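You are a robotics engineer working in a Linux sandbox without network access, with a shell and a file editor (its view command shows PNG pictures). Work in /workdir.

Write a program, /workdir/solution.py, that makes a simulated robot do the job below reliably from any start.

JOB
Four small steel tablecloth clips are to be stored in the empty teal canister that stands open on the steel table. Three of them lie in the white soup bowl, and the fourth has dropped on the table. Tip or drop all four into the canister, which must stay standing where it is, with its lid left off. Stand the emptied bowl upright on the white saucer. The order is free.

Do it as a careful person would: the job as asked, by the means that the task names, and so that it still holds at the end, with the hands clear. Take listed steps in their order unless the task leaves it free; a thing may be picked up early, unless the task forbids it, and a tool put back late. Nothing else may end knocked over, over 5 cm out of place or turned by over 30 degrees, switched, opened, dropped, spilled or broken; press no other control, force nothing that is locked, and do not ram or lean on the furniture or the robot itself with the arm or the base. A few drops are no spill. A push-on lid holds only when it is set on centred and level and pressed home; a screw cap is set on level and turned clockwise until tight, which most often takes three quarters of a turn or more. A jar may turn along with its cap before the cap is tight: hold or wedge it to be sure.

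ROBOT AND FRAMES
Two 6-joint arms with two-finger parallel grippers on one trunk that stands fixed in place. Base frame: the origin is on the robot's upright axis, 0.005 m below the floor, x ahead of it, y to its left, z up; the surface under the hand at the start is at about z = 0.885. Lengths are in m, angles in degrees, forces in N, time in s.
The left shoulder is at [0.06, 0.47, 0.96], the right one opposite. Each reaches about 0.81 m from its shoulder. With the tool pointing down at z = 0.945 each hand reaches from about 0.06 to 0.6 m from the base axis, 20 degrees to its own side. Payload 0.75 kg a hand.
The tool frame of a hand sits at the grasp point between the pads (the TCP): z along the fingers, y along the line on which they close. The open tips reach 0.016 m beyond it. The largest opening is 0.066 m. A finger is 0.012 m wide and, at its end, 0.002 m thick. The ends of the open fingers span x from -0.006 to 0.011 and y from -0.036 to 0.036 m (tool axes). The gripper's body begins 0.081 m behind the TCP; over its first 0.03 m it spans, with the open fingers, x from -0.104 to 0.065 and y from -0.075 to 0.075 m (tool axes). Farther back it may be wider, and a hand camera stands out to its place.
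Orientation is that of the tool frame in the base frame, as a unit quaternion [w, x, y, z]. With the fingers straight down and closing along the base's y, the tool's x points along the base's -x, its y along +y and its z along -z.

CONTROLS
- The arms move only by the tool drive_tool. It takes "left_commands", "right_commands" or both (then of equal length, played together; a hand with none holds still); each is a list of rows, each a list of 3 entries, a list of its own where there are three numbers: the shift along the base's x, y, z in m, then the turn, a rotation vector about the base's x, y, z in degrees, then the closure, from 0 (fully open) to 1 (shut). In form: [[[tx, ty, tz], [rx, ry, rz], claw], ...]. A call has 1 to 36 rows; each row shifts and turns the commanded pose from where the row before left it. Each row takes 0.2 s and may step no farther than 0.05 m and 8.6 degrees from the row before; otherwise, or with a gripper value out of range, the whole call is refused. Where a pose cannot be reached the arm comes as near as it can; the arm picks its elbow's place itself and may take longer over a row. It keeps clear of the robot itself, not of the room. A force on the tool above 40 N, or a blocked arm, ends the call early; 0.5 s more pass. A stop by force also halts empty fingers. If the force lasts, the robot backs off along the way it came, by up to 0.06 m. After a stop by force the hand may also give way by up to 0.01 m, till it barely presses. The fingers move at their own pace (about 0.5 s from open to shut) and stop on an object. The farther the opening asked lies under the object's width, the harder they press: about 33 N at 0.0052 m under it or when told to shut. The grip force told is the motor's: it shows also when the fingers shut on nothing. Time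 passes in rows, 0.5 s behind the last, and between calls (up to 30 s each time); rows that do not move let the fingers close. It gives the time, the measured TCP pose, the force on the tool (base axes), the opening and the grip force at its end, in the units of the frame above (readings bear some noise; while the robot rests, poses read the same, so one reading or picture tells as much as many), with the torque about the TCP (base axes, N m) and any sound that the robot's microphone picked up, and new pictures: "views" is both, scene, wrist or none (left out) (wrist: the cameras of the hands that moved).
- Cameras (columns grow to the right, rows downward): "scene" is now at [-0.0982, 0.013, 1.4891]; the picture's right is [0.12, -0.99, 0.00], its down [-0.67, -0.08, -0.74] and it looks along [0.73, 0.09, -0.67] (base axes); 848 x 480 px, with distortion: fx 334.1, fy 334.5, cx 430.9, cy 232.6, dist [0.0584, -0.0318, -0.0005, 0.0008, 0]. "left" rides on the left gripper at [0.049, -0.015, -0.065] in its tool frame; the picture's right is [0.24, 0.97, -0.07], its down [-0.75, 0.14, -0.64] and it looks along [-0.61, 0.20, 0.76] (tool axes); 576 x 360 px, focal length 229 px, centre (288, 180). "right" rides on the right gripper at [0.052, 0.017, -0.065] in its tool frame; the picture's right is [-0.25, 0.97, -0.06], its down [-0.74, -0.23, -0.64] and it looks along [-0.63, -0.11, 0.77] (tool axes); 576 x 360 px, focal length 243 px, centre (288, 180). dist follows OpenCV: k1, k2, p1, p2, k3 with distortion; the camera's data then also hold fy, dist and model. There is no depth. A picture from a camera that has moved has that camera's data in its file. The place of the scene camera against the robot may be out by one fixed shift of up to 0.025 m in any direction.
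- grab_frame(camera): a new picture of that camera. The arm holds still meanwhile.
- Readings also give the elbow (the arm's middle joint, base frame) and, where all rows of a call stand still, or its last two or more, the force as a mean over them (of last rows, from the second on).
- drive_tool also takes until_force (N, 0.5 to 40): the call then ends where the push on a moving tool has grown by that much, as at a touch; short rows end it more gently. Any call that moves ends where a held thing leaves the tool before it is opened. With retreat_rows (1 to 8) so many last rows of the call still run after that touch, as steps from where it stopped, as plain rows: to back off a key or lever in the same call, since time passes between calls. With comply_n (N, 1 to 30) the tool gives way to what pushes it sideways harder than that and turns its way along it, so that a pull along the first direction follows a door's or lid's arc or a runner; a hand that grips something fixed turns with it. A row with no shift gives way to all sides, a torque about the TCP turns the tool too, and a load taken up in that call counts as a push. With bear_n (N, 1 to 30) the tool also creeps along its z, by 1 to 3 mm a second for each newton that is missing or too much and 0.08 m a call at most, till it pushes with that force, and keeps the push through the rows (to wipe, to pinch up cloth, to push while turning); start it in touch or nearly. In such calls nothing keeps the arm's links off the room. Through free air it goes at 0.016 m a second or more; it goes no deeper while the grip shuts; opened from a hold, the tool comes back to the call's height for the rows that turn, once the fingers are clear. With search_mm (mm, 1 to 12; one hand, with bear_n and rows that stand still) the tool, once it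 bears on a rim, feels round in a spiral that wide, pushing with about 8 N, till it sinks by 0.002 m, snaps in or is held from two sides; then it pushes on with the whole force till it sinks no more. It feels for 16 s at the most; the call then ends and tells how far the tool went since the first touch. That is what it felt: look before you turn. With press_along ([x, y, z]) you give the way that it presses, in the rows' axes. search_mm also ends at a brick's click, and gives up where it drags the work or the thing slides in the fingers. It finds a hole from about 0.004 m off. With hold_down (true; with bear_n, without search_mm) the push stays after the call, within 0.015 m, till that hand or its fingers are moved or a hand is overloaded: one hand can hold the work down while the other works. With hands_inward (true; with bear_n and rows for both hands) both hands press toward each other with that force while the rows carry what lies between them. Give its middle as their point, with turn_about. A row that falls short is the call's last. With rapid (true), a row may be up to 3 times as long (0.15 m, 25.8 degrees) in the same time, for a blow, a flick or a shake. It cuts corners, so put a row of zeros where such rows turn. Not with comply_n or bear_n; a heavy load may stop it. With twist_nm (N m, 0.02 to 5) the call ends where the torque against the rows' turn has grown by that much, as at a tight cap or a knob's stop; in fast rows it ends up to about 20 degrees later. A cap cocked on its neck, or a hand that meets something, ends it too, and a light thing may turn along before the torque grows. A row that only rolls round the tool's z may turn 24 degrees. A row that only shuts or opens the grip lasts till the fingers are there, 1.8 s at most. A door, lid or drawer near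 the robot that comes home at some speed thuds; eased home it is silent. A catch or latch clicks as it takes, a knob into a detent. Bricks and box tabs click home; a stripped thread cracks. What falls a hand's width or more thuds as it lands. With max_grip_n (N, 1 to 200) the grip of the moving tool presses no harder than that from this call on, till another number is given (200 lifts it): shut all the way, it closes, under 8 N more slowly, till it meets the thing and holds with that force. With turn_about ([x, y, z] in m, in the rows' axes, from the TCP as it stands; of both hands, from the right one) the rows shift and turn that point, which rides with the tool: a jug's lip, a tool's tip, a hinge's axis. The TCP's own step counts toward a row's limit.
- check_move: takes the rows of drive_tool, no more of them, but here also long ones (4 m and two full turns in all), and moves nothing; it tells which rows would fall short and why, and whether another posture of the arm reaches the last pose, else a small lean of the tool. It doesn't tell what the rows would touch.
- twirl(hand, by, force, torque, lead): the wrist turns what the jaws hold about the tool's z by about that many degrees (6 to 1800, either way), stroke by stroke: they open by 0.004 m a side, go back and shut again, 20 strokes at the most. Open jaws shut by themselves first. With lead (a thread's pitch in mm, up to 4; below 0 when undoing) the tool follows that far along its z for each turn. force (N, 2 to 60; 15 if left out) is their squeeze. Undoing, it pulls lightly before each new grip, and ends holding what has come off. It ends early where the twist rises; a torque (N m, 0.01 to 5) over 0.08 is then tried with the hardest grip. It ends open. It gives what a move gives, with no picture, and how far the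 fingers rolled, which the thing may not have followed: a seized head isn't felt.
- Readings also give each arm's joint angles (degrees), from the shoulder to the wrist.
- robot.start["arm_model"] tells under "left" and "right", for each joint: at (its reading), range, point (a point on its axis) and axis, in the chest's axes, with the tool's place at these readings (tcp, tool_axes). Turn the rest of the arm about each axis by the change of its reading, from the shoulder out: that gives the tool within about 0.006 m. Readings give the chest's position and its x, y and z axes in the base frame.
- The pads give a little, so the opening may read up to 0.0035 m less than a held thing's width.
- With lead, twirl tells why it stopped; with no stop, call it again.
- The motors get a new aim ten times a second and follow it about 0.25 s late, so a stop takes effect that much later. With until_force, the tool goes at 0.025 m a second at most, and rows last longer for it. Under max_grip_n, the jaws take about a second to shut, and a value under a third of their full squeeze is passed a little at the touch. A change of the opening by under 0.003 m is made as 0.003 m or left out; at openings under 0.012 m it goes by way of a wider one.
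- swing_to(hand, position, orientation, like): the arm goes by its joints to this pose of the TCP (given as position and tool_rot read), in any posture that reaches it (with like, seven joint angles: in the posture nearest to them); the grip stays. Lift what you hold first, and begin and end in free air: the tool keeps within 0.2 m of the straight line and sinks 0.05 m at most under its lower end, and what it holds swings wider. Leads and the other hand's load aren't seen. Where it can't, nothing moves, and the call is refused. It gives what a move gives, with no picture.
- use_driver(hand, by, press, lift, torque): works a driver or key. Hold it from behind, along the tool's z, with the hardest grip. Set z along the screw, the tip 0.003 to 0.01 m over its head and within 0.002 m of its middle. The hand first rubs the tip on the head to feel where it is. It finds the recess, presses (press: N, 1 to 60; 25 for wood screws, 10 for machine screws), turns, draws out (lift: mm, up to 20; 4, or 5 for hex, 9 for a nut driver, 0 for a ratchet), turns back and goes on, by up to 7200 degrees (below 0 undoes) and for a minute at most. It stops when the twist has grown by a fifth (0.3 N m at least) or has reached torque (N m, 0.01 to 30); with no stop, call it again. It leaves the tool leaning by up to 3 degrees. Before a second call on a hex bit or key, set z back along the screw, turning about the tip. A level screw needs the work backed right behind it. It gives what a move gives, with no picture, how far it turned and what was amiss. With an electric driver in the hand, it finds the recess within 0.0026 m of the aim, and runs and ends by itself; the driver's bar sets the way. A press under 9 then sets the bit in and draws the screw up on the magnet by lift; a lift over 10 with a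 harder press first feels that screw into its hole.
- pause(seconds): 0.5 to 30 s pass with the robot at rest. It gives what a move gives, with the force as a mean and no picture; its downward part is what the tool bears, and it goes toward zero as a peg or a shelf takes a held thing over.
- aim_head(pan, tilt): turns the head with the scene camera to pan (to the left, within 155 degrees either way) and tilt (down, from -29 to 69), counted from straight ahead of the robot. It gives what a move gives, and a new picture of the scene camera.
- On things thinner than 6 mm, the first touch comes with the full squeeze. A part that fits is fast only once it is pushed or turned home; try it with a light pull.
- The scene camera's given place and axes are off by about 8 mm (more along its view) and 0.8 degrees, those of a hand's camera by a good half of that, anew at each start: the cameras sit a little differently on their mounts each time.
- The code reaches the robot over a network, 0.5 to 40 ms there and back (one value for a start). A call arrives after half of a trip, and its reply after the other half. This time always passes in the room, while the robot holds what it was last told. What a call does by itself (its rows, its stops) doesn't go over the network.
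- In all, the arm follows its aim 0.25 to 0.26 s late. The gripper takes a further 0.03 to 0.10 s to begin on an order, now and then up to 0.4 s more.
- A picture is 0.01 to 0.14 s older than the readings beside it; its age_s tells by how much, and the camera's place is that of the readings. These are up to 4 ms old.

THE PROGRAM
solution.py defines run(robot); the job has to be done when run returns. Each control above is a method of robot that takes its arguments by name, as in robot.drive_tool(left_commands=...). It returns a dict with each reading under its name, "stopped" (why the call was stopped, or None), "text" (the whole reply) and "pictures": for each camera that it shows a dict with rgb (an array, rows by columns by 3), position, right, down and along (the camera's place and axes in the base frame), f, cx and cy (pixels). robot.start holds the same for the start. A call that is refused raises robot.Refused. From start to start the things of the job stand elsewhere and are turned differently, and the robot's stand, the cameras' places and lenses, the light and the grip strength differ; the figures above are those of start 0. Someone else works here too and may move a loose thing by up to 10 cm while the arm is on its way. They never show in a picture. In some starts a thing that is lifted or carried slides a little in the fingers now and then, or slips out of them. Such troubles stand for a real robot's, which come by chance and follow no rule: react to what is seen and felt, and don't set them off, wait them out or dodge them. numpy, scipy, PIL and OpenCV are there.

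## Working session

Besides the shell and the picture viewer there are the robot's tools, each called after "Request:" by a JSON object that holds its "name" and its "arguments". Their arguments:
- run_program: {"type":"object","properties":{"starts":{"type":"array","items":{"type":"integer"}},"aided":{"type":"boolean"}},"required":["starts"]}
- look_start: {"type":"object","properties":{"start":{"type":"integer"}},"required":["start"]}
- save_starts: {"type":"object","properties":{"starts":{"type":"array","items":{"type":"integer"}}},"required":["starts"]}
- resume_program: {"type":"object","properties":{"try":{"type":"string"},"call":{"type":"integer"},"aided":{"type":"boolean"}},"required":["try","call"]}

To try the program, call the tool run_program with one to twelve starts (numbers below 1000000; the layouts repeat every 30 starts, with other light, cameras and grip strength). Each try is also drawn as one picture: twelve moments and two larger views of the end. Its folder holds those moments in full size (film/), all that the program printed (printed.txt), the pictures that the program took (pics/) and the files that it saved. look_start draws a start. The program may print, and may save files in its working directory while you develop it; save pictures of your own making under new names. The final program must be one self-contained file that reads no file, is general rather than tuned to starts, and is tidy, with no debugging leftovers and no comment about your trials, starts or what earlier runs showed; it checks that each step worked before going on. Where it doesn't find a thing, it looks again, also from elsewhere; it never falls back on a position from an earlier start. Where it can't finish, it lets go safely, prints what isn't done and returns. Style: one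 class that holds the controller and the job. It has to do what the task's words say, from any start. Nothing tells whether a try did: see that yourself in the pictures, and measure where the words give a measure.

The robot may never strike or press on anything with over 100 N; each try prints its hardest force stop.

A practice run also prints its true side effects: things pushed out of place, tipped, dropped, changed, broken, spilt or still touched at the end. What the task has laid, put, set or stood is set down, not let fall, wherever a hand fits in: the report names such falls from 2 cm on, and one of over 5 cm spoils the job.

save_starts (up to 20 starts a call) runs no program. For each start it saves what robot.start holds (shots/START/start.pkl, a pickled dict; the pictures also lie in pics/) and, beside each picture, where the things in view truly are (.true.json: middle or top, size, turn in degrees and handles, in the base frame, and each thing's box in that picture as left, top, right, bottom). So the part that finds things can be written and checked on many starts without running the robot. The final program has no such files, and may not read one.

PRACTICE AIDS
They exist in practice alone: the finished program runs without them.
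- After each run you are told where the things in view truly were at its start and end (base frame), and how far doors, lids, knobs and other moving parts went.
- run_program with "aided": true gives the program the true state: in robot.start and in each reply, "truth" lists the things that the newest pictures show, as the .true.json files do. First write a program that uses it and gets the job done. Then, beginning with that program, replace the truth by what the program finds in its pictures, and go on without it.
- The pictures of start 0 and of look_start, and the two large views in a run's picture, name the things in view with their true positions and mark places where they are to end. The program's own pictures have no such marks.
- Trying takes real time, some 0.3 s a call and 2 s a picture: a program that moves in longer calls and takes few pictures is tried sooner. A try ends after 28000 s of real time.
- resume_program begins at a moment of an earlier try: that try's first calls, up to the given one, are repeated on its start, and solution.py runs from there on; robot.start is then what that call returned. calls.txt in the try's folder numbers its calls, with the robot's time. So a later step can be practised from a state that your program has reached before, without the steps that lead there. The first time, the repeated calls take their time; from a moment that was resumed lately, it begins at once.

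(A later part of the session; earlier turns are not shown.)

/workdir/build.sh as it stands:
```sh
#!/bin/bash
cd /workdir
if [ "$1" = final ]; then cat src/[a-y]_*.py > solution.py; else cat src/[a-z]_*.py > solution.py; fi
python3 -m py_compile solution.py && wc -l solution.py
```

```bash
cd /workdir && sed -n 1000,1508p solution.py | head -c 29500
```

```text
        return views

    def look_into(self, name):
        """The square millimetres that clips cover on the floor of the bowl or the canister, as
        spots from its middle. Steel is darker than the one and lighter than the other."""
        view, = self.close_ups(self.places[name] + HEIGHT[name] * UP, RADIUS[name] + 0.008, 0, 1)
        if self.follow([name], [view] + self.look("scene")) > 0.02:
            raise RuntimeError(f"the {name} has been moved")
        camera, foot = self.camera(view), self.places[name]
        steps = np.arange(-0.07, 0.07, 0.001)
        cells = grid(steps, steps, [0.02]).reshape(len(steps), -1, 3)
        grey = np.float32(view.picture["rgb"]).mean(-1) / 255
        grey[self.hidden(view, {"canister"} - {name})] = np.nan
        shade = np.log(sample(grey, project(camera, foot + cells)) + 0.05) * (1 if name == "bowl" else -1)
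        rays = camera.position - foot - cells
        at_rim = cells + rays * (HEIGHT[name] - cells[..., 2:]) / rays[..., 2:]
        inside = (span(at_rim) < RADIUS[name] - 0.008) & (span(cells) < RADIUS[name]) & np.isfinite(shade)
        if inside[span(cells) < 0.045].mean() < (0.55 if name == "bowl" else 0.2):
            raise RuntimeError(f"too little of the {name}'s inside is in view")
        shade = np.where(inside, shade, -9).astype(np.float32)
        lines = cv2.morphologyEx(shade, cv2.MORPH_BLACKHAT, cv2.getStructuringElement(cv2.MORPH_ELLIPSE, (13, 13)))
        self.park()
        return cells[inside & (lines > 0.3)]

    def table_views(self, head):
        """The hands' views of the table, above all of what the canister hides from the head."""
        canister, views = self.places["canister"], []
        points = grid(np.arange(0.2, 0.75, 0.04), canister[1] + np.arange(-0.44, 0.45, 0.04), [self.table])
        behind = span(points + (head - points) * 0.1 / (head[2] - self.table) - canister) < 0.1
        need = (1 + 3 * behind) / (1 + (span(points - canister) / 0.3) ** 4)
        for hand in self.hands:
            joints, eyes = self.viewpoints(hand, canister + [0.05, 0, 0], 0.3, 0.55, room=0.07)
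            if not len(joints):
                continue
            rays = eyes[:, None] - points
            sight = self.in_sight(hand, joints, points) * (span(rays) < 1.5 * rays[..., 2])
            sight = sight / (1 + (np.linalg.norm(rays, axis=-1) / 0.45) ** 2)
            for _ in range(2):
                best = np.argmax(sight @ need * (1 - np.abs(joints - self.joints(hand)).max(1) / 600))
                views.append(self.look_from(hand, joints[best]))
                need = need * (1 - sight[best]) ** 2
                sight[np.linalg.norm(eyes - eyes[best], axis=1) < 0.1] *= 0.3
            self.travel(hand, REST)
        return views

    def search_table(self):
        """Where clips seem to lie on the table, the clearest first, from views of all three cameras."""
        maps = [self.overview] + [self.floor_map(view, self.table) for view in self.table_views(self.overview.eye)]
        spots = self.busy_spots(maps)
        in_reach = np.min([span(spots - shoulder) for shoulder in SHOULDER.values()], 0) < REACH
        spots = spots[in_reach & (span(spots - self.places["canister"]) < 0.55) & (self.from_front_edge(spots) > 0)]
        clips = sorted((self.fit_clip(maps, spot) for spot in spots[:12]), key=lambda clip: -clip.score)
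        return [clip.foot for clip in clips if clip.score > CLIP_HINT]

    # ---------------------------------------------------------------- the bowl

    @staticmethod
    def bowl_in_hand(hand, foot, axes):
        """A hold on the bowl, given its foot and axes in the tool's frame."""
        return SimpleNamespace(name="bowl", hand=hand, foot=foot, axes=axes, skin=foot + shell("bowl", 10) @ axes.T,
                               middle=foot + 0.025 * axes[:, 2])

    def wall_hold(self, hand, lean):
        """The fingers astride the wall on the bowl's x axis, leaning along it with the camera below."""
        tool = turn(1, GRIP_FLARE) @ turn(2, 90 * np.sign(lean)) @ turn(1, 180 - abs(lean))
        return self.bowl_in_hand(hand, -GRIP_POINT @ tool, tool.T)

    @staticmethod
    def posture(held, feet, axes):
        """Joint angles that bring the held bowl to these poses."""
        tool = axes @ held.axes.T
        return inverse(held.hand, feet - tool @ held.foot, tool)

    def plan_standing(self, held, foot, clips=(), tilts=(0,), lifting=True):
        """The best path that lowers a held thing to a place, and its rating. The fingers keep away
        from clips in the bowl; but clips that have jammed are to be tipped the other way."""
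        yaw, tilt = grid(np.arange(0, 360, 7.5), tilts).T
        sideways = turn(2, heading(foot - SHOULDER[held.hand])) @ [0, -1, 0]
        axes = twist(np.outer(tilt, sideways)) @ turn(2, yaw)
        feet = foot + [0.075 * upward(held.hand, foot, 0.4), 0.025 * UP, 0 * UP]
        paths = self.posture(held, feet, axes[:, None])
        ways = (paths, approach(held.hand, paths[:, -1]))
        rating = np.min([self.ease(held.hand, way, WALL_OPENING, held.middle[None]) for way in ways], 0)
        rating = self.strength(held, paths, rating, lifting)
        rating /= (1 + tilt / 5) * (1 + np.abs(paths[:, 0] - self.joints(held.hand)).max(1) / 600)
        if len(clips) and self.pours:
            rating *= 0.6 + 0.4 * np.cos(np.radians(yaw - heading(clips.mean(0))))
        elif len(clips):
            rating /= 1 + np.exp(-(cdist(0.055 * axes[:, :2, 0], clips[:, :2]) / 0.022) ** 2).sum(1) / 120
        return paths[rating.argmax()], rating.max()

    def pour_path(self, held, bearing, lip, angles, extra=0.0):
        """Joint angles that tip the bowl toward a bearing over its rim's point at the angle lip."""
        bearing, lip = np.asarray(bearing)[..., None], np.asarray(lip)[..., None]
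        rise = HEIGHT["canister"] + extra + np.interp(angles, *LIP_RISE)
        back = np.interp(angles, *LIP_BACK)[:, None] * turn(2, bearing)[..., 0]
        spout = self.places["canister"] - back + np.outer(rise, UP)
        spout += upward(held.hand, self.places["canister"], np.interp(angles, *LIP_APPROACH)[:, None]) - UP
        tipped = turn(2, bearing) @ turn(1, angles)
        return self.posture(held, spout - tipped @ [RADIUS["bowl"], 0, HEIGHT["bowl"]], tipped @ turn(2, -lip))

    def plan_pour(self, held, start):
        """The best bearing and lip for an arm that comes from a posture, and their rating."""
        bearing, lip = grid(np.arange(0, 360, 10), np.arange(135, 226, 15)).T
        paths = self.pour_path(held, bearing, lip, np.linspace(0, POUR_END, 10))
        rating = self.strength(held, paths, self.ease(held.hand, paths, 0.006, np.zeros((0, 3))))
        rating /= 1 + ((lip - 180) / 70) ** 2 + np.abs(paths[:, 0] - start).max(1) / 300
        return bearing[rating.argmax()], lip[rating.argmax()], rating.max()

    def plan_placing(self, held):
        return self.plan_standing(held, self.places["saucer"] + SAUCER_WELL * UP, tilts=(0, 4, 8, 12), lifting=False)

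    def plan_bowl(self, clips):
        """Choose a hold that serves for taking, tipping and standing the bowl, or as far as it goes."""
        options = []
        for hand in self.hands:
            for lean in (-46, -38, -30, -20, 20, 30, 38, 46):
                held = self.wall_hold(hand, lean)
                taking, rating = self.plan_standing(held, self.places["bowl"], clips, tilts=(0, 6))
                if rating <= 0:
                    continue
                later = [self.plan_placing(held)]
                if len(clips):
                    bearing, lip, pour_rating = self.plan_pour(held, taking[0])
                    later.append((self.pour_path(held, bearing, lip, np.linspace(0, POUR_END, 10)), pour_rating))
                worth = 1
                for _, later_rating in later:
                    worth = max(worth * later_rating, self.least_rating())
                paths = [taking] + [path for path, later_rating in later if later_rating > 0]
                options.append((rating * worth * (1 - abs(lean) / 200), held, paths))
        if not options:
            raise RuntimeError("no arm can take the bowl")
        return max(options, key=lambda option: option[0])[1:]

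    def take_bowl(self, clips):
        held, paths = self.plan_bowl(clips)
        hand = held.hand
        hover, near, grasp = approach(hand, paths[0][-1])
        self.watch(hand, paths)
        self.grip(hand, WALL_OPENING)
        self.travel(hand, hover)
        for posture, tolerance in ((near, 0.006), (grasp, 0.01)):
            if self.follow(["bowl", "canister"], self.look("scene", *set(self.hands) - {hand})) > tolerance:
                raise RuntimeError("something has been moved")
            self.glide(hand, posture, 0.006)
            self.settle(hand, posture)
        self.grip(hand, 0)
        if not LEAST_GAP["bowl"] < self.gap(hand) < 0.012:
            raise RuntimeError("the fingers did not close on the bowl's wall")
        self.held, self.way_back, self.bowl_stood = held, paths[0], False
        self.glide(hand, paths[0][1], 0.005)
        self.glide(hand, paths[0][0], 0.01)
        self.check_work([])

    def check_hold(self, views):
        """Measure how the bowl lies in the fingers, by drawing poses ever closer about the best
        ones. Gives how far that is from what was thought."""
        held = self.held
        tcp, tool = self.tool(held.hand)
        looks = [(self.camera(view), self.edge_directions(view)) for view in views]
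        best = np.zeros((1, 6))
        for scatter, blur in ((1, 0.004), (0.5, 0.003), (0.3, 0.002), (0.2, 0.002), (0.1, 0.0015), (0.05, 0.0015)):
            values = best[self.rng.integers(len(best), size=2500)] + scatter * self.rng.normal(size=(2500, 6))
            axes = held.axes @ twist(values[:, 3:] * [9, 9, 0])
            feet = apply(axes, held.foot @ held.axes + values[:, :3] * [0.004, 0.007, 0.011])
            score = sum(self.alignment(*look, tcp + feet @ tool.T, tool @ axes, blur) for look in looks)
            order = np.argsort(0.015 * np.sum(values ** 2, 1) - score)
            best = values[order[:40]]
        self.held = self.bowl_in_hand(held.hand, feet[order[0]], axes[order[0]])
        return np.linalg.norm(self.held.skin - held.skin, axis=1).max()

    def check_work(self, names):
        """See whether a held bowl has slid or one of these things has been moved, and how far."""
        hand = self.held.hand
        if self.holds("clip"):
            return self.follow(names, self.look("scene", hand))
        views = self.look("scene", *self.hands)
        return max(self.check_hold(views), self.follow(names, [view for view in views if view.name != hand]))

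    def hold_is_poor(self, leniency=0.0):
        """Whether the bowl has slid too far toward the fingertips; after fresh holds, less will do."""
        bite = HEIGHT["bowl"] - (FINGERTIP - self.held.foot) @ self.held.axes[:, 2]
        return bite < LEAST_BITE - leniency - 0.003 * self.handovers

    def pour(self):
        hand = self.held.hand
        for _ in range(3):
            bearing, lip, rating = self.plan_pour(self.held, self.joints(hand))
            if rating <= self.least_rating() or self.hold_is_poor():
                return self.hand_over(nearby=self.hold_is_poor())
            self.travel(hand, self.pour_path(self.held, bearing, lip, [0], 0.012)[0])
            if self.check_work(["canister"]) < 0.02 and not self.hold_is_poor():
                break
        else:
            raise RuntimeError("the bowl does not stay as it is in the fingers")
        stages = [0, 25, 50, 65, 80, 95, 115, POUR_END]
        for start, end in zip(stages, stages[1:]):
            path = self.pour_path(self.held, bearing, lip, np.arange(start, end + 1, 2.5))
            self.settle(hand, path[0], 0.006)
            self.drive(hand, path)
            if end == 50 and (self.check_work(["canister"]) > 0.025 or self.hold_is_poor(0.005)):
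                raise RuntimeError("the bowl has slid or the canister has been moved")
        self.drive(hand, [path[-1]] * 4)
        self.bowl_full, self.pours, self.handovers = None, self.pours + 1, 0
        self.drive(hand, self.pour_path(self.held, bearing, lip, np.arange(POUR_END, -1, -5), 0.018))
        self.check_work([])
        if self.pours > 1:
            # Clips that still stick have to be loosened, with the bowl within easy reach.
            self.prying_due = True
            self.hand_over()

    def carry(self, plan, names, least):
        """Bring the held thing to the start of a planned path, planning anew if it slides or one
        of these things is moved. Gives the path, or None if it is not rated above least."""
        path, rating = plan()
        for _ in range(4):
            if rating <= least:
                return None
            self.travel(self.held.hand, path[0])
            self.check_work(names)
            path, rating = plan()
            if rating > least / 2 and np.abs(path[0] - self.joints(self.held.hand)).max() < 14:
                return path
        raise RuntimeError(f"the {self.held.name} does not get over its place")

    def stand_bowl(self):
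        if self.hold_is_poor(0.007):
            return self.hand_over(nearby=True)
        path = self.carry(lambda: self.plan_placing(self.held), ["saucer"], self.least_rating())
        if path is None:
            return self.hand_over()
        self.set_down(path)
        self.bowl_stood, self.handovers = True, 0

    def lower(self, hand, goal):
        """Let the tool sink to a posture, and on till something bears what it holds."""
        aim, axes = forward(hand, goal)
        for _ in range(7):
            before = self.tool(hand)[0][2]
            try:
                self.glide(hand, inverse(hand, np.append(aim[:2], min(aim[2], before - 0.007)), axes), 0.003)
            except RuntimeError:
                if not self.held:
                    raise
                if before > aim[2] + 0.007:
                    continue
            if before - self.tool(hand)[0][2] < 0.003:
                break
        if abs(self.tool(hand)[0][2] - aim[2]) > 0.02:
            raise RuntimeError(f"the {self.held.name} does not come to rest at the right height")

    def set_down(self, path):
        """Lower the held thing along a path, let go and draw back."""
        hand = self.held.hand
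        self.travel(hand, path[0])
        self.glide(hand, path[1], 0.008)
        self.settle(hand, path[1], 0.006)
        self.lower(hand, path[2])
        clear = approach(hand, self.joints(hand))[0]
        self.forget_hold()
        self.leads[hand] = self.lead(hand, self.joints(hand))
        for _ in range(2):
            self.grip(hand, self.gap(hand) + 0.011)
        self.glide(hand, clear, 0.007)

    def least_rating(self):
        """Below this, a move is better left to a fresh hold; less so once that has been tried."""
        return 0.2 / 4 ** self.handovers

    def hand_over(self, nearby=False):
        """Set the held thing down to be taken afresh: close by, or where both hands reach it,
        or else the way it came."""
        self.handovers += 1
        hand, bowl = self.held.hand, self.holds("bowl")
        places = self.free_places(0.062 if bowl else 0.05)[::3] + [self.places["bowl"]] * bowl
        if nearby:
            tcp, axes = self.tool(hand)
            places.sort(key=lambda place: span(tcp + axes @ self.held.foot - place))
        for place in places[:30]:
            path = self.carry(lambda: self.plan_standing(self.held, place, lifting=not nearby), [], 0.3)
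            if path is not None:
                return self.set_down(path)
        tcp, axes = forward(hand, self.way_back)
        sunk = self.table - (tcp[-1] + self.held.skin @ axes[-1].T)[:, 2].min()
        self.set_down(inverse(hand, tcp + max(0, sunk) * UP, axes))

    # ---------------------------------------------------------------- loose clips

    def plan_drop(self, hand, middle):
        """The best path that brings a held clip's middle over the canister, and its rating."""
        mouth = self.places["canister"] + HEIGHT["canister"] * UP
        lean, roll = grid(np.arange(0, 71, 10), np.arange(-90, 91, 30)).T
        axes = turn(2, heading(mouth - SHOULDER[hand])) @ turn(1, 180 - lean) @ turn(2, roll)
        heights = np.c_[np.full(len(lean), 0.07), 0.005 + 0.03 * np.sin(np.radians(lean))]
        paths = inverse(hand, (mouth - axes @ middle)[:, None] + heights[..., None] * UP, axes[:, None])
        rating = self.ease(hand, paths, CLIP_OPENING)
        rating /= 1 + (lean / 50) ** 2 * (1 + np.abs(roll) / 45) + np.abs(roll) / 900
        return paths[rating.argmax()], rating.max()

    def pinch_ease(self, hand, paths, gap):
        """Like ease, but the fingers also keep off the bowl's wall, from inside or outside."""
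        count = 2 * len(FINGER_BALLS)
        middles, radii = self.balls(hand, paths, gap)
        apart = cdist(middles[..., :count, :].reshape(-1, 3), self.places["bowl"] + shell("bowl", 36)).min(1)
        room = (apart.reshape(len(paths), -1, count) - radii[:count]).min((1, 2))
        return np.minimum(self.ease(hand, paths, gap), room / 0.01)

    @staticmethod
    def prying(hand, joints, clip):
        """Two postures that roll a clip up about its pinched strip: pressing down, then let up."""
        tcp, axes = forward(hand, joints[..., None, :])
        tip = tcp + axes @ FINGERTIP
        axes = twist(turn(2, heading(clip.foot - tip)) @ [0, -PRY_ANGLE, 0]) @ axes
        return inverse(hand, tip + np.outer([-PRY_DEPTH, PRY_DEPTH], UP) - axes @ FINGERTIP, axes)

    def plan_pinch(self, clip, wedged):
        """Hand, path and opening for taking a clip: a lying one by a strip, a standing one across."""
        if clip.face < 2:
            outward = turn(2, CLIP_OUTWARD)[..., 0]
            points = clip.foot + clip.size * CLIP_PINCHES @ clip.axes.T
            across, opening = heading(outward @ clip.axes.T), CLIP_OPENING
        else:
            points, across, opening = clip.foot[None], heading(clip.axes[:, 2])[None], CLIP_OPENING + CLIP_WIDTH
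        strip, flip, lean, cant = grid(range(len(points)), [-90, 90], np.arange(-40, 41, 10), [-16, -8, 0, 8, 16]).T
        strip = strip.astype(int)
        axes = turn(2, across[strip] + flip) @ turn(0, cant) @ turn(1, 180 - lean)
        tips = points[strip] + np.outer(0.002 + 0.003 * np.abs(lean) / 40 + 0.003 * np.abs(cant) / 16, UP)
        tcps = (tips - axes @ FINGERTIP)[:, None] + np.outer([0.075, 0.022, 0], UP)
        tcps[:, 0] -= 0.022 * axes[..., 0]
        options = []
        for hand in self.hands:
            paths = inverse(hand, tcps, axes[:, None])
            rating = self.pinch_ease(hand, paths, opening)
            if wedged:
                rating = np.minimum(rating, self.pinch_ease(hand, self.prying(hand, paths[:, -1], clip), opening / 2))
            else:
                rating *= max(self.plan_drop(hand, FINGERTIP)[1], self.least_rating())
            rating /= 1 + (lean / 40) ** 2 + (cant / 12) ** 2 + np.abs(paths[:, 0] - self.joints(hand)).max(1) / 300
            if rating.max() > 0:
                options.append((rating.max(), hand, paths[rating.argmax()], opening))
        if not options:
            raise RuntimeError("a clip lies where no hand can pinch it")
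        return max(options, key=lambda option: option[0])[1:]

    def confirm_clip(self, place, slant):
        """The clip at a place as seen from close by, or None if there is none."""
        views = self.close_ups(place + CLIP_WIDTH / 2 * UP, 0.05, slant, 2)
        clip = self.fit_clip([self.floor_map(view, place[2]) for view in views], place)
        if clip.score > CLIP_SCORE:
            return clip
        self.no_clips.append(place)
        self.park()
        return None

    def pinch(self, clip, wedged):
        """Close the fingers on a clip. Gives the hand and the path by which it came."""
        hand, path, opening = self.plan_pinch(clip, wedged)
        self.travel(OTHER[hand], REST)
        self.grip(hand, opening)
        views = [self.look_from(hand, path[0])] + self.look("scene")
        maps, steps = [self.floor_map(view, clip.foot[2]) for view in views], np.linspace(-0.002, 0.002, 5)
        still = self.match_clip(maps, clip.foot + grid(steps, steps, [0]), [clip.face], [clip.yaw], [clip.size])
        if still.score < CLIP_HINT or self.follow(["canister"], views) > 0.01:
            raise RuntimeError("something has been moved")
        self.glide(hand, path[1], 0.008)
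        self.settle(hand, path[1], 0.002)
        self.glide(hand, path[2], 0.004)
        self.settle(hand, path[2], 0.002)
        self.grip(hand, 0)
        if self.gap(hand) < LEAST_GAP["clip"]:
            raise RuntimeError("the fingers missed the clip")
        return hand, path

    def loosen_clips(self):
        """Pry up a clip that tipping has left in the bowl; lifted, it might take the bowl along."""
        self.prying_due = False
        clip = self.confirm_clip(self.places["bowl"] + BOWL_FLOOR * UP, slant=14)
        if clip:
            hand, path = self.pinch(clip, wedged=True)
            pressed, raised = self.prying(hand, path[2], clip)
            self.glide(hand, pressed, 0.0015)
            self.glide(hand, raised, 0.003)
            self.grip(hand, self.gap(hand) + CLIP_OPENING / 2)
            for posture in (path[1], path[0]):
                self.glide(hand, posture, 0.005)
            self.take_stock()

    def take_clip(self, clip):
        hand, path = self.pinch(clip, wedged=False)
        tcp, axes = self.tool(hand)
        skin = (clip.middle + clip.size * CLIP_CORNERS @ clip.axes.T - tcp) @ axes
        self.held = SimpleNamespace(name="clip", hand=hand, foot=(clip.foot - tcp) @ axes, axes=axes.T,
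                                    skin=skin, middle=skin.mean(0))
        self.way_back = path
        self.glide(hand, path[1], 0.005)
        self.lift(hand, HEIGHT["canister"] + 0.07)

    def drop_clip(self):
        hand = self.held.hand
        path = self.carry(lambda: self.plan_drop(hand, self.held.middle), ["canister"], self.least_rating())
        if path is None:
            return self.hand_over()
        self.travel(hand, path[0])
        self.glide(hand, path[1], 0.01)
        self.settle(hand, path[1], 0.004)
        if self.follow(["canister"], self.look("scene")) > 0.012:
            raise RuntimeError("the canister has been moved")
        self.held, thuds = None, self.thuds
        self.grip(hand, self.gap(hand) + CLIP_OPENING)
        if self.thuds == thuds:
            # Nothing was heard to land, so the clip may hang on a finger.
            self.grip(hand, 0.01)
            self.grip(hand, 0.036)
        self.glide(hand, path[0], 0.01)
        self.table_clip_stored = True

    # ---------------------------------------------------------------- the job

    def let_go(self):
        """Set down what is held, and bring the hands up from the table."""
        if self.held:
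            self.hand_over(nearby=True)
        for hand in SHOULDER:
            if self.opening[hand] == 0:
                self.grip(hand, min(OPEN, self.gap(hand) + 0.02))
            self.lift(hand, 0.13)

    def next_step(self):
        """Do what is due. Tells whether nothing was left to do."""
        if not self.hands:
            self.get_bearings()
        elif self.holds("clip"):
            self.drop_clip()
        elif self.holds("bowl") and self.bowl_full:
            self.pour()
        elif self.holds("bowl"):
            self.stand_bowl()
        else:
            self.take_stock()
            return not (self.see_to_bowl() or self.see_to_table())
        return False

    def see_to_bowl(self):
        """Take the bowl unless it has been stood empty on the saucer. Tells whether it was taken."""
        if self.bowl_full is False and self.bowl_stood and self.on_saucer():
            return False
        clips = self.look_into("bowl")
        self.bowl_full = len(clips) > CLIP_AREA
        if self.bowl_full and self.prying_due:
            self.loosen_clips()
        if self.bowl_full or not (self.bowl_stood and self.on_saucer()):
            self.take_bowl(clips if self.bowl_full else ())
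        return self.holds("bowl")

    def see_to_table(self):
        """Take a clip from the table. Tells whether there was one."""
        for place in self.search_table():
            doubts = sum(span(place - other) < 0.025 for other in self.no_clips)
            clip = doubts < (1 if self.table_clip_stored else 2) and self.confirm_clip(place, slant=28)
            if clip:
                self.take_clip(clip)
                return True
        if not self.table_clip_stored:
            raise RuntimeError("the clip on the table is not to be seen")
        return False

    def run(self):
        failures = in_a_row = 0
        for _ in range(45):
            try:
                if in_a_row and (not self.held or in_a_row % 3 == 0):
                    self.let_go()
                if self.next_step():
                    return self.finish()
                in_a_row = 0
            except self.troubles as trouble:
                print("Trying again:", trouble)
                failures, in_a_row = failures + 1, in_a_row + 1
                if failures > 14:
                    break
        self.give_up()

    def finish(self):
        print("The bowl stands empty on the saucer, and no clip is to be seen on the table.")
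        try:
            if len(self.look_into("canister")) < CLIP_AREA:
                print("Not confirmed: no clips show in the canister.")
        except self.troubles as trouble:
            print("Not confirmed:", trouble)
            self.withdraw()

    def withdraw(self):
        try:
            self.let_go()
            self.park()
        except self.troubles as trouble:
            print("The hands are not clear:", trouble)

    def give_up(self):
        self.withdraw()
        if self.bowl_full is not False:
            print("Not done: the bowl has not been seen empty.")
        if not self.on_saucer():
            print("Not done: the bowl does not stand on the saucer.")
        print("Not done: a clip may still lie outside the canister.")


def run(robot):
    ClipJob(robot).run()
```

```bash
cd /workdir && cat can.py; S=480 python3 can.py 027 105 109 111 112; grep -c "Spy" solution.py; python3 -c "import ast;ast.parse(open('solution.py').read())"
```

```text
from rp import *
import re,os
ims=[]
for r in sorted(glob.glob(f'runs/{sys.argv[1]}*/log.pkl'),key=lambda s:int(re.search(r'start(\d+)',s).group(1))):
    r=r.split('/')[1]
    if sys.argv[2:] and r[9:] not in sys.argv[2:]: continue
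    log=logof(r);i=frames(log,1,len(log)-1)[-2];j=at(log,i);v=vw(j,log,i)
    im,pr=crop(j,v,j.places['canister']+.1*UP,.075,int(os.environ.get("S",280)));im=np.uint8(255*(im/255)**.6);cv2.putText(im,r,(2,12),0,.45,(0,0,255));ims.append(im)
ims+=[ims[0]*0]*(-len(ims)%4)
cv2.imwrite('v/a.png',np.vstack([np.hstack(ims[k:k+4]) for k in range(0,len(ims),4)]))
0
```

Request:
{"name": "run_program", "arguments": {"starts": [120,121,122,123,124,125,126,127,128,129,130,131]}}

```text
start 120: the program ran to its end; ended at 295 s after 154 calls; force stops 0; side effects: none; picture: runs/028_start120/film.png
truly, at the start (base frame, m): tablecloth clip middle [0.471, -0.275, 0.925], turned -112.0 degrees; canister middle [0.288, -0.085, 0.953], turned -3.0 degrees; tablecloth clip middle [0.494, -0.253, 0.913], turned -57.0 degrees; tablecloth clip middle [0.466, -0.257, 0.9], turned 11.0 degrees; tablecloth clip middle [0.275, 0.085, 0.892], turned -139.0 degrees; soup bowl middle [0.472, -0.256, 0.914], turned -88.0 degrees; saucer middle [0.625, -0.168, 0.893], turned -88.0 degrees; stained napkin middle [0.456, 0.423, 0.886], its own corners [[0.228, 0.519, 0.886], [0.355, 0.197, 0.886], [0.686, 0.326, 0.886], [0.557, 0.654, 0.887]], 99% lying open
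truly, at the end (base frame, m): canister middle [0.289, -0.086, 0.953], turned -3.0 degrees; tablecloth clip middle [0.3, -0.097, 0.931], turned 64.0 degrees; soup bowl middle [0.627, -0.168, 0.923], turned -48.0 degrees; saucer middle [0.625, -0.168, 0.893], turned -88.0 degrees; stained napkin middle [0.456, 0.423, 0.886], its own corners [[0.228, 0.519, 0.886], [0.355, 0.197, 0.886], [0.686, 0.326, 0.886], [0.557, 0.654, 0.887]], 99% lying open; napkin middle [0.486, -0.546, 0.886], its own corners [[0.31, -0.349, 0.887], [0.293, -0.713, 0.886], [0.653, -0.735, 0.886], [0.669, -0.372, 0.886]], 100% lying open
truly, parts that move: iron heat dial turns from 0 (shut) to 270 (open) degrees: 0 at the start, 0 to 0 on the way, 0 at the end
The bowl stands empty on the saucer, and no clip is to be seen on the table.

start 121: the program ran to its end; ended at 367 s after 187 calls; force stops 0; side effects: none; picture: runs/028_start121/film.png
truly, at the start (base frame, m): tablecloth clip middle [0.53, -0.363, 0.913], turned -143.0 degrees; canister middle [0.464, -0.14, 0.955], turned 54.0 degrees; tablecloth clip middle [0.552, -0.334, 0.908], turned -58.0 degrees; tablecloth clip middle [0.517, -0.323, 0.902], turned 76.0 degrees; tablecloth clip middle [0.536, 0.082, 0.894], turned 95.0 degrees; soup bowl middle [0.526, -0.334, 0.916], turned -92.0 degrees; saucer middle [0.684, -0.236, 0.895], turned -8.0 degrees; stained napkin middle [0.549, 0.345, 0.888], its own corners [[0.326, 0.453, 0.888], [0.435, 0.124, 0.888], [0.772, 0.234, 0.888], [0.662, 0.569, 0.889]], 99% lying open
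truly, at the end (base frame, m): tablecloth clip middle [0.453, -0.166, 0.918], turned -9.0 degrees; canister middle [0.464, -0.141, 0.955], turned 55.0 degrees; soup bowl middle [0.687, -0.236, 0.925], turned -61.0 degrees; saucer middle [0.684, -0.236, 0.895], turned -8.0 degrees; napkin middle [0.523, -0.625, 0.888], its own corners [[0.358, -0.419, 0.889], [0.321, -0.78, 0.888], [0.679, -0.823, 0.888], [0.716, -0.461, 0.889]], 100% lying open; stained napkin middle [0.549, 0.345, 0.888], its own corners [[0.326, 0.453, 0.888], [0.435, 0.124, 0.888], [0.772, 0.234, 0.888], [0.662, 0.569, 0.889]], 99% lying open
The bowl stands empty on the saucer, and no clip is to be seen on the table.

start 122: the program ran to its end; ended at 321 s after 171 calls; force stops 0; side effects: none; picture: runs/028_start122/film.png
truly, at the start (base frame, m): tablecloth clip middle [0.575, -0.256, 0.919], turned -114.0 degrees; canister middle [0.409, -0.148, 0.95], turned 108.0 degrees; tablecloth clip middle [0.554, -0.259, 0.91], turned -59.0 degrees; tablecloth clip middle [0.563, -0.279, 0.897], turned -156.0 degrees; tablecloth clip middle [0.339, 0.107, 0.889], turned 108.0 degrees; soup bowl middle [0.561, -0.268, 0.911], turned -83.0 degrees; saucer middle [0.667, -0.145, 0.89], turned -83.0 degrees; stained napkin middle [0.488, 0.408, 0.884], its own corners [[0.253, 0.484, 0.883], [0.407, 0.173, 0.883], [0.725, 0.33, 0.883], [0.569, 0.646, 0.884]], 99% lying open
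truly, at the end (base frame, m): tablecloth clip middle [0.404, -0.173, 0.907], turned 134.0 degrees; canister middle [0.409, -0.148, 0.95], turned 108.0 degrees; tablecloth clip middle [0.423, -0.162, 0.894], turned -123.0 degrees; tablecloth clip middle [0.402, -0.12, 0.893], turned 50.0 degrees; tablecloth clip middle [0.403, -0.143, 0.906], turned -24.0 degrees; soup bowl middle [0.67, -0.143, 0.92], turned -49.0 degrees; saucer middle [0.667, -0.145, 0.89], turned -83.0 degrees; stained napkin middle [0.488, 0.408, 0.884], its own corners [[0.253, 0.484, 0.883], [0.407, 0.173, 0.883], [0.725, 0.33, 0.883], [0.569, 0.646, 0.884]], 99% lying open; napkin middle [0.599, -0.556, 0.883], its own corners [[0.407, -0.375, 0.885], [0.421, -0.738, 0.883], [0.782, -0.73, 0.883], [0.767, -0.367, 0.884]], 100% lying open
Trying again: the bowl slipped out of the fingers
The bowl stands empty on the saucer, and no clip is to be seen on the table.

start 123: the program ran to its end; ended at 314 s after 160 calls; force stops 0; side effects: none; picture: runs/028_start123/film.png
truly, at the start (base frame, m): tablecloth clip middle [0.5, -0.273, 0.911], turned -98.0 degrees; canister middle [0.423, -0.073, 0.95], turned -146.0 degrees; tablecloth clip middle [0.493, -0.234, 0.917], turned -133.0 degrees; tablecloth clip middle [0.491, -0.26, 0.898], turned 21.0 degrees; tablecloth clip middle [0.345, 0.109, 0.89], turned -49.0 degrees; soup bowl middle [0.497, -0.259, 0.911], turned -86.0 degrees; saucer middle [0.647, -0.161, 0.891], turned -172.0 degrees; stained napkin middle [0.457, 0.419, 0.884], its own corners [[0.225, 0.507, 0.883], [0.365, 0.189, 0.883], [0.69, 0.33, 0.884], [0.55, 0.654, 0.885]], 99% lying open
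truly, at the end (base frame, m): canister middle [0.423, -0.073, 0.95], turned -146.0 degrees; tablecloth clip middle [0.435, -0.07, 0.906], turned 66.0 degrees; tablecloth clip middle [0.437, -0.111, 0.929], turned -134.0 degrees; soup bowl middle [0.65, -0.16, 0.92], turned -126.0 degrees; saucer middle [0.647, -0.161, 0.891], turned -172.0 degrees; stained napkin middle [0.457, 0.419, 0.884], its own corners [[0.225, 0.507, 0.883], [0.365, 0.189, 0.883], [0.69, 0.33, 0.884], [0.55, 0.654, 0.885]], 99% lying open; napkin middle [0.522, -0.548, 0.883], its own corners [[0.339, -0.358, 0.885], [0.336, -0.722, 0.884], [0.696, -0.731, 0.883], [0.699, -0.368, 0.884]], 100% lying open
The bowl stands empty on the saucer, and no clip is to be seen on the table.

start 124: the program ran to its end; ended at 395 s after 203 calls; force stops 0; side effects: none; picture: runs/028_start124/film.png
truly, at the start (base frame, m): tablecloth clip middle [0.459, -0.136, 0.905], turned -145.0 degrees; canister middle [0.331, 0.112, 0.948], turned 162.0 degrees; tablecloth clip middle [0.478, -0.106, 0.897], turned -63.0 degrees; tablecloth clip middle [0.449, -0.107, 0.895], turned -176.0 degrees; tablecloth clip middle [0.452, 0.206, 0.887], turned 75.0 degrees; soup bowl middle [0.456, -0.107, 0.909], turned -93.0 degrees; saucer middle [0.508, 0.072, 0.888], turned 9.0 degrees; stained napkin middle [0.492, 0.571, 0.881], its own corners [[0.271, 0.684, 0.881], [0.374, 0.353, 0.881], [0.713, 0.456, 0.881], [0.61, 0.793, 0.882]], 99% lying open
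truly, at the end (base frame, m): tablecloth clip middle [0.334, 0.096, 0.891], turned -72.0 degrees; canister middle [0.332, 0.113, 0.948], turned 162.0 degrees; tablecloth clip middle [0.336, 0.121, 0.901], turned -72.0 degrees; tablecloth clip middle [0.324, 0.098, 0.903], turned 98.0 degrees; tablecloth clip middle [0.336, 0.099, 0.917], turned 23.0 degrees; soup bowl middle [0.51, 0.072, 0.918], turned -49.0 degrees; saucer middle [0.508, 0.072, 0.888], turned 9.0 degrees; napkin middle [0.448, -0.398, 0.881], its own corners [[0.287, -0.188, 0.882], [0.243, -0.549, 0.881], [0.6, -0.599, 0.881], [0.644, -0.238, 0.882]], 100% lying open; stained napkin middle [0.492, 0.571, 0.881], its own corners [[0.271, 0.684, 0.881], [0.374, 0.353, 0.881], [0.713, 0.456, 0.881], [0.61, 0.793, 0.882]], 99% lying open
truly, parts that move: iron heat dial turns from 0 (shut) to 270 (open) degrees: 0 at the start, 0 to 0 on the way, 0 at the end
Trying again: something has been moved
The bowl stands empty on the saucer, and no clip is to be seen on the table.

start 125: the program ran to its end; ended at 302 s after 154 calls; force stops 0; side effects: none; picture: runs/028_start125/film.png
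truly, at the start (base frame, m): tablecloth clip middle [0.469, 0.028, 0.919], turned -114.0 degrees; canister middle [0.417, 0.255, 0.947], turned 173.0 degrees; tablecloth clip middle [0.492, 0.05, 0.908], turned -57.0 degrees; tablecloth clip middle [0.465, 0.047, 0.894], turned 17.0 degrees; soup bowl middle [0.47, 0.048, 0.908], turned -88.0 degrees; saucer middle [0.633, 0.17, 0.887], turned 10.0 degrees; napkin middle [0.486, -0.243, 0.88], its own corners [[0.309, -0.047, 0.881], [0.295, -0.411, 0.88], [0.655, -0.431, 0.88], [0.669, -0.067, 0.88]], 100% lying open
truly, at the end (base frame, m): tablecloth clip middle [0.415, 0.276, 0.89], turned 70.0 degrees; canister middle [0.416, 0.254, 0.947], turned 173.0 degrees; tablecloth clip middle [0.407, 0.241, 0.902], turned 56.0 degrees; tablecloth clip middle [0.436, 0.235, 0.91], turned -99.0 degrees; tablecloth clip middle [0.44, 0.249, 0.897], turned -80.0 degrees; soup bowl middle [0.637, 0.168, 0.917], turned -125.0 degrees; saucer middle [0.633, 0.17, 0.887], turned 10.0 degrees; lid middle [0.596, 0.432, 0.901], turned -88.0 degrees; napkin middle [0.486, -0.243, 0.88], its own corners [[0.309, -0.047, 0.881], [0.295, -0.411, 0.88], [0.655, -0.431, 0.88], [0.669, -0.067, 0.88]], 100% lying open; stained napkin middle [0.451, 0.726, 0.88], its own corners [[0.221, 0.82, 0.88], [0.351, 0.499, 0.88], [0.68, 0.63, 0.88], [0.55, 0.958, 0.881]], 99% lying open
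The bowl stands empty on the saucer, and no clip is to be seen on the table.

start 126: the program ran to its end; ended at 328 s after 162 calls; force stops 0; side effects: none; picture: runs/028_start126/film.png
truly, at the start (base frame, m): tablecloth clip middle [0.453, -0.33, 0.924], turned -125.0 degrees; canister middle [0.347, -0.157, 0.956], turned 152.0 degrees; tablecloth clip middle [0.487, -0.317, 0.916], turned -59.0 degrees; tablecloth clip middle [0.461, -0.326, 0.903], turned -135.0 degrees; tablecloth clip middle [0.514, -0.052, 0.895], turned -176.0 degrees; soup bowl middle [0.459, -0.313, 0.917], turned -95.0 degrees; saucer middle [0.627, -0.249, 0.896], turned -109.0 degrees; stained napkin middle [0.525, 0.363, 0.889], its own corners [[0.31, 0.486, 0.889], [0.398, 0.15, 0.889], [0.741, 0.239, 0.889], [0.653, 0.58, 0.89]], 99% lying open; napkin middle [0.437, -0.602, 0.889], its own corners [[0.286, -0.386, 0.89], [0.226, -0.745, 0.889], [0.581, -0.81, 0.889], [0.641, -0.452, 0.889]], 100% lying open
truly, at the end (base frame, m): canister middle [0.347, -0.157, 0.956], turned 152.0 degrees; soup bowl middle [0.63, -0.253, 0.926], turned -157.0 degrees; saucer middle [0.627, -0.249, 0.896], turned -109.0 degrees; napkin middle [0.437, -0.602, 0.889], its own corners [[0.286, -0.386, 0.89], [0.226, -0.745, 0.889], [0.581, -0.81, 0.889], [0.641, -0.452, 0.889]], 100% lying open; stained napkin middle [0.525, 0.363, 0.889], its own corners [[0.31, 0.486, 0.889], [0.398, 0.15, 0.889], [0.741, 0.239, 0.889], [0.653, 0.58, 0.89]], 99% lying open
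truly, parts that move: iron heat dial turns from 0 (shut) to 270 (open) degrees: 0 at the start, 0 to 0 on the way, 0 at the end
The bowl stands empty on the saucer, and no clip is to be seen on the table.

start 127: the program ran to its end; ended at 619 s after 347 calls; force stops 0; side effects: none; picture: runs/028_start127/film.png
truly, at the start (base frame, m): tablecloth clip middle [0.47, -0.253, 0.89], turned -108.0 degrees; canister middle [0.448, -0.053, 0.943], turned 166.0 degrees; tablecloth clip middle [0.448, -0.248, 0.901], turned -59.0 degrees; tablecloth clip middle [0.476, -0.222, 0.89], turned 3.0 degrees; tablecloth clip middle [0.398, 0.078, 0.882], turned -10.0 degrees; soup bowl middle [0.461, -0.238, 0.905], turned -95.0 degrees; saucer middle [0.636, -0.125, 0.884], turned -7.0 degrees; stained napkin middle [0.531, 0.437, 0.877], its own corners [[0.316, 0.561, 0.877], [0.402, 0.225, 0.877], [0.746, 0.312, 0.877], [0.659, 0.654, 0.878]], 99% lying open
truly, at the end (base frame, m): canister middle [0.448, -0.053, 0.943], turned 165.0 degrees; tablecloth clip middle [0.468, -0.061, 0.886], turned -126.0 degrees; tablecloth clip middle [0.467, -0.077, 0.887], turned 36.0 degrees; soup bowl middle [0.64, -0.122, 0.914], turned 172.0 degrees; saucer middle [0.636, -0.125, 0.884], turned -7.0 degrees; napkin middle [0.439, -0.528, 0.876], its own corners [[0.289, -0.311, 0.878], [0.227, -0.669, 0.877], [0.582, -0.736, 0.877], [0.643, -0.378, 0.877]], 100% lying open; stained napkin middle [0.531, 0.437, 0.877], its own corners [[0.316, 0.561, 0.877], [0.402, 0.225, 0.877], [0.746, 0.312, 0.877], [0.659, 0.654, 0.878]], 99% lying open
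truly, parts that move: iron heat dial turns from 0 (shut) to 270 (open) degrees: 0 at the start, 0 to 0 on the way, 0 at the end
Trying again: the bowl has slid or the canister has been moved
Trying again: the bowl has slid or the canister has been moved
The bowl stands empty on the saucer, and no clip is to be seen on the table.

start 128: the program ran to its end; ended at 298 s after 154 calls; force stops 0; side effects: none; picture: runs/028_start128/film.png
truly, at the start (base frame, m): tablecloth clip middle [0.462, -0.196, 0.92], turned -122.0 degrees; canister middle [0.333, -0.024, 0.952], turned -172.0 degrees; tablecloth clip middle [0.49, -0.174, 0.912], turned -60.0 degrees; tablecloth clip middle [0.46, -0.177, 0.899], turned 48.0 degrees; tablecloth clip middle [0.426, 0.105, 0.891], turned 110.0 degrees; soup bowl middle [0.466, -0.177, 0.913], turned -93.0 degrees; saucer middle [0.642, -0.166, 0.892], turned 0.0 degrees; stained napkin middle [0.505, 0.501, 0.885], its own corners [[0.284, 0.614, 0.885], [0.386, 0.283, 0.885], [0.726, 0.385, 0.885], [0.623, 0.723, 0.886]], 99% lying open; napkin middle [0.457, -0.467, 0.885], its own corners [[0.297, -0.258, 0.886], [0.252, -0.618, 0.885], [0.609, -0.669, 0.885], [0.654, -0.308, 0.886]], 100% lying open
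truly, at the end (base frame, m): tablecloth clip middle [0.334, -0.024, 0.896], turned 107.0 degrees; canister middle [0.333, -0.025, 0.952], turned -172.0 degrees; tablecloth clip middle [0.357, -0.01, 0.914], turned 112.0 degrees; tablecloth clip middle [0.317, -0.021, 0.905], turned 101.0 degrees; tablecloth clip middle [0.329, -0.025, 0.916], turned 97.0 degrees; soup bowl middle [0.644, -0.161, 0.922], turned -86.0 degrees; saucer middle [0.642, -0.166, 0.892], turned 0.0 degrees; napkin middle [0.457, -0.467, 0.885], its own corners [[0.297, -0.258, 0.886], [0.252, -0.618, 0.885], [0.609, -0.669, 0.885], [0.654, -0.308, 0.886]], 100% lying open; stained napkin middle [0.505, 0.501, 0.885], its own corners [[0.284, 0.614, 0.885], [0.386, 0.283, 0.885], [0.726, 0.385, 0.885], [0.623, 0.723, 0.886]], 99% lying open
truly, parts that move: iron heat dial turns from 0 (shut) to 270 (open) degrees: 0 at the start, 0 to 0 on the way, 0 at the end
The bowl stands empty on the saucer, and no clip is to be seen on the table.

start 129: the program ran to its end; ended at 373 s after 204 calls; force stops 0; side effects: none; picture: runs/028_start129/film.png
truly, at the start (base frame, m): tablecloth clip middle [0.535, 0.112, 0.917], turned -119.0 degrees; canister middle [0.404, 0.271, 0.948], turned 94.0 degrees; tablecloth clip middle [0.562, 0.132, 0.909], turned -65.0 degrees; tablecloth clip middle [0.534, 0.131, 0.895], turned 51.0 degrees; tablecloth clip middle [0.518, 0.397, 0.887], turned 61.0 degrees; soup bowl middle [0.54, 0.13, 0.91], turned -95.0 degrees; saucer middle [0.72, 0.253, 0.889], turned -87.0 degrees
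truly, at the end (base frame, m): tablecloth clip middle [0.428, 0.288, 0.89], turned 121.0 degrees; canister middle [0.404, 0.272, 0.948], turned 94.0 degrees; tablecloth clip middle [0.37, 0.26, 0.91], turned 116.0 degrees; tablecloth clip middle [0.422, 0.259, 0.905], turned -65.0 degrees; tablecloth clip middle [0.393, 0.295, 0.911], turned 146.0 degrees; soup bowl middle [0.724, 0.253, 0.919], turned -154.0 degrees; saucer middle [0.72, 0.253, 0.889], turned -87.0 degrees
Trying again: the bowl has slid or the canister has been moved
Trying again: the bowl has slid or the canister has been moved
The bowl stands empty on the saucer, and no clip is to be seen on the table.

start 130: the program ran to its end; ended at 313 s after 155 calls; force stops 0; side effects: none; picture: runs/028_start130/film.png
truly, at the start (base frame, m): tablecloth clip middle [0.514, -0.198, 0.906], turned 168.0 degrees; canister middle [0.378, 0.102, 0.956], turned -85.0 degrees; tablecloth clip middle [0.502, -0.166, 0.915], turned -52.0 degrees; tablecloth clip middle [0.516, -0.165, 0.903], turned 20.0 degrees; tablecloth clip middle [0.494, 0.111, 0.895], turned 97.0 degrees; soup bowl middle [0.511, -0.176, 0.917], turned -87.0 degrees; saucer middle [0.659, -0.134, 0.896], turned 178.0 degrees; stained napkin middle [0.475, 0.502, 0.889], its own corners [[0.243, 0.591, 0.889], [0.381, 0.272, 0.889], [0.707, 0.411, 0.889], [0.568, 0.736, 0.89]], 99% lying open
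truly, at the end (base frame, m): tablecloth clip middle [0.396, 0.117, 0.912], turned -89.0 degrees; canister middle [0.377, 0.102, 0.956], turned -85.0 degrees; tablecloth clip middle [0.36, 0.073, 0.899], turned -164.0 degrees; tablecloth clip middle [0.378, 0.138, 0.918], turned 49.0 degrees; tablecloth clip middle [0.376, 0.086, 0.908], turned 15.0 degrees; soup bowl middle [0.663, -0.133, 0.926], turned 173.0 degrees; saucer middle [0.659, -0.134, 0.896], turned 178.0 degrees; stained napkin middle [0.475, 0.502, 0.889], its own corners [[0.243, 0.591, 0.889], [0.381, 0.272, 0.889], [0.707, 0.411, 0.889], [0.568, 0.736, 0.89]], 99% lying open; napkin middle [0.533, -0.466, 0.889], its own corners [[0.351, -0.275, 0.89], [0.346, -0.638, 0.889], [0.706, -0.65, 0.889], [0.711, -0.286, 0.889]], 100% lying open
The bowl stands empty on the saucer, and no clip is to be seen on the table.

start 131: the program ran to its end; ended at 323 s after 158 calls; force stops 0; side effects: none; picture: runs/028_start131/film.png
truly, at the start (base frame, m): tablecloth clip middle [0.504, -0.278, 0.89], turned -94.0 degrees; canister middle [0.392, -0.068, 0.943], turned 155.0 degrees; tablecloth clip middle [0.498, -0.256, 0.902], turned -54.0 degrees; tablecloth clip middle [0.5, -0.248, 0.89], turned 21.0 degrees; tablecloth clip middle [0.451, 0.083, 0.882], turned -91.0 degrees; soup bowl middle [0.491, -0.266, 0.905], turned -86.0 degrees; saucer middle [0.659, -0.178, 0.884], turned -2.0 degrees; stained napkin middle [0.451, 0.412, 0.877], its own corners [[0.218, 0.499, 0.877], [0.358, 0.182, 0.877], [0.683, 0.323, 0.877], [0.542, 0.647, 0.878]], 99% lying open
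truly, at the end (base frame, m): canister middle [0.392, -0.068, 0.943], turned 155.0 degrees; soup bowl middle [0.662, -0.176, 0.914], turned -133.0 degrees; saucer middle [0.659, -0.178, 0.884], turned -2.0 degrees; stained napkin middle [0.451, 0.412, 0.877], its own corners [[0.218, 0.499, 0.877], [0.358, 0.182, 0.877], [0.683, 0.323, 0.877], [0.542, 0.647, 0.878]], 99% lying open; napkin middle [0.517, -0.555, 0.876], its own corners [[0.333, -0.365, 0.878], [0.331, -0.729, 0.877], [0.691, -0.738, 0.877], [0.694, -0.374, 0.877]], 100% lying open
truly, parts that move: iron heat dial turns from 0 (shut) to 270 (open) degrees: 0 at the start, 0 to 0 on the way, 0 at the end
The bowl stands empty on the saucer, and no clip is to be seen on the table.
```

```bash
cd /workdir && cp solution.py final_028.py && cat res.py; for s in 120 121 123 126 127 131; do echo == $s; ls runs/028_start$s/pics | grep png | tail -3; tail -8 runs/028_start$s/calls.txt | cut -c1-100; done
```

```text
# res.py RUN CALL < snippet (body using job, spy)
from rp import *
import base64,os,textwrap
r,i=sys.argv[1],int(sys.argv[2]);log=logof(r);j=at(log,i);nxt=next((e for e in log[i+1:] if e["call"]=="drive_tool"),log[-1])['state']
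st=dict(log[i]['state']);st.update({k:nxt[k] for k in('held','places','bowl_full','hands','hands')})
if 'leads' not in st: st['leads']={h:j.lead(h,j.joints(h)) for h in SHOULDER}
st['mounts']=copy.deepcopy(j.mounts)
for m in st['mounts'].values(): m.lens=dict(m.lens,rgb=np.zeros(m.lens['rgb'].shape[:2]+(0,)))
os.system('./build.sh >/dev/null')
s=open('solution.py').read().replace('        self.mounts = {}\n        for hand in SHOULDER:','        for hand in ():')
s+='\nimport base64\ndef main(job, spy):\n    job.__dict__.update(pickle.loads(base64.b64decode(%r)))\n'%base64.b64encode(pickle.dumps(st))+textwrap.indent(sys.stdin.read(),'    ')
open('solution.py','w').write(s)
== 120
172_right.png
176_right.png
177_scene.png
147 281.0 s grab_frame
148 284.3 s drive_tool
149 284.3 s grab_frame
150 288.6 s drive_tool
151 291.9 s drive_tool
152 291.9 s grab_frame
153 291.9 s grab_frame
154 295.4 s drive_tool
== 121
208_right.png
211_right.png
212_scene.png
180 348.9 s grab_frame
181 353.9 s drive_tool
182 353.9 s grab_frame
183 359.3 s drive_tool
184 363.8 s drive_tool
185 363.8 s grab_frame
186 363.8 s grab_frame
187 367.0 s drive_tool
== 123
178_right.png
182_right.png
183_scene.png
153 296.2 s grab_frame
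154 300.3 s drive_tool
155 306.5 s drive_tool
156 307.2 s drive_tool
157 307.2 s grab_frame
158 307.2 s grab_frame
159 313.4 s drive_tool
160 314.1 s drive_tool
== 126
183_right.png
187_right.png
188_scene.png
155 312.4 s grab_frame
156 316.0 s drive_tool
157 316.0 s grab_frame
158 322.3 s drive_tool
159 325.3 s drive_tool
160 325.3 s grab_frame
161 325.4 s grab_frame
162 328.4 s drive_tool
== 127
368_right.png
372_right.png
373_scene.png
340 601.7 s grab_frame
341 604.9 s drive_tool
342 604.9 s grab_frame
343 610.0 s drive_tool
344 614.6 s drive_tool
345 614.6 s grab_frame
346 614.6 s grab_frame
347 618.7 s drive_tool
== 131
178_right.png
182_right.png
183_scene.png
151 306.6 s grab_frame
152 309.4 s drive_tool
153 309.4 s grab_frame
154 314.0 s drive_tool
155 317.9 s drive_tool
156 317.9 s grab_frame
157 317.9 s grab_frame
158 323.2 s drive_tool
```

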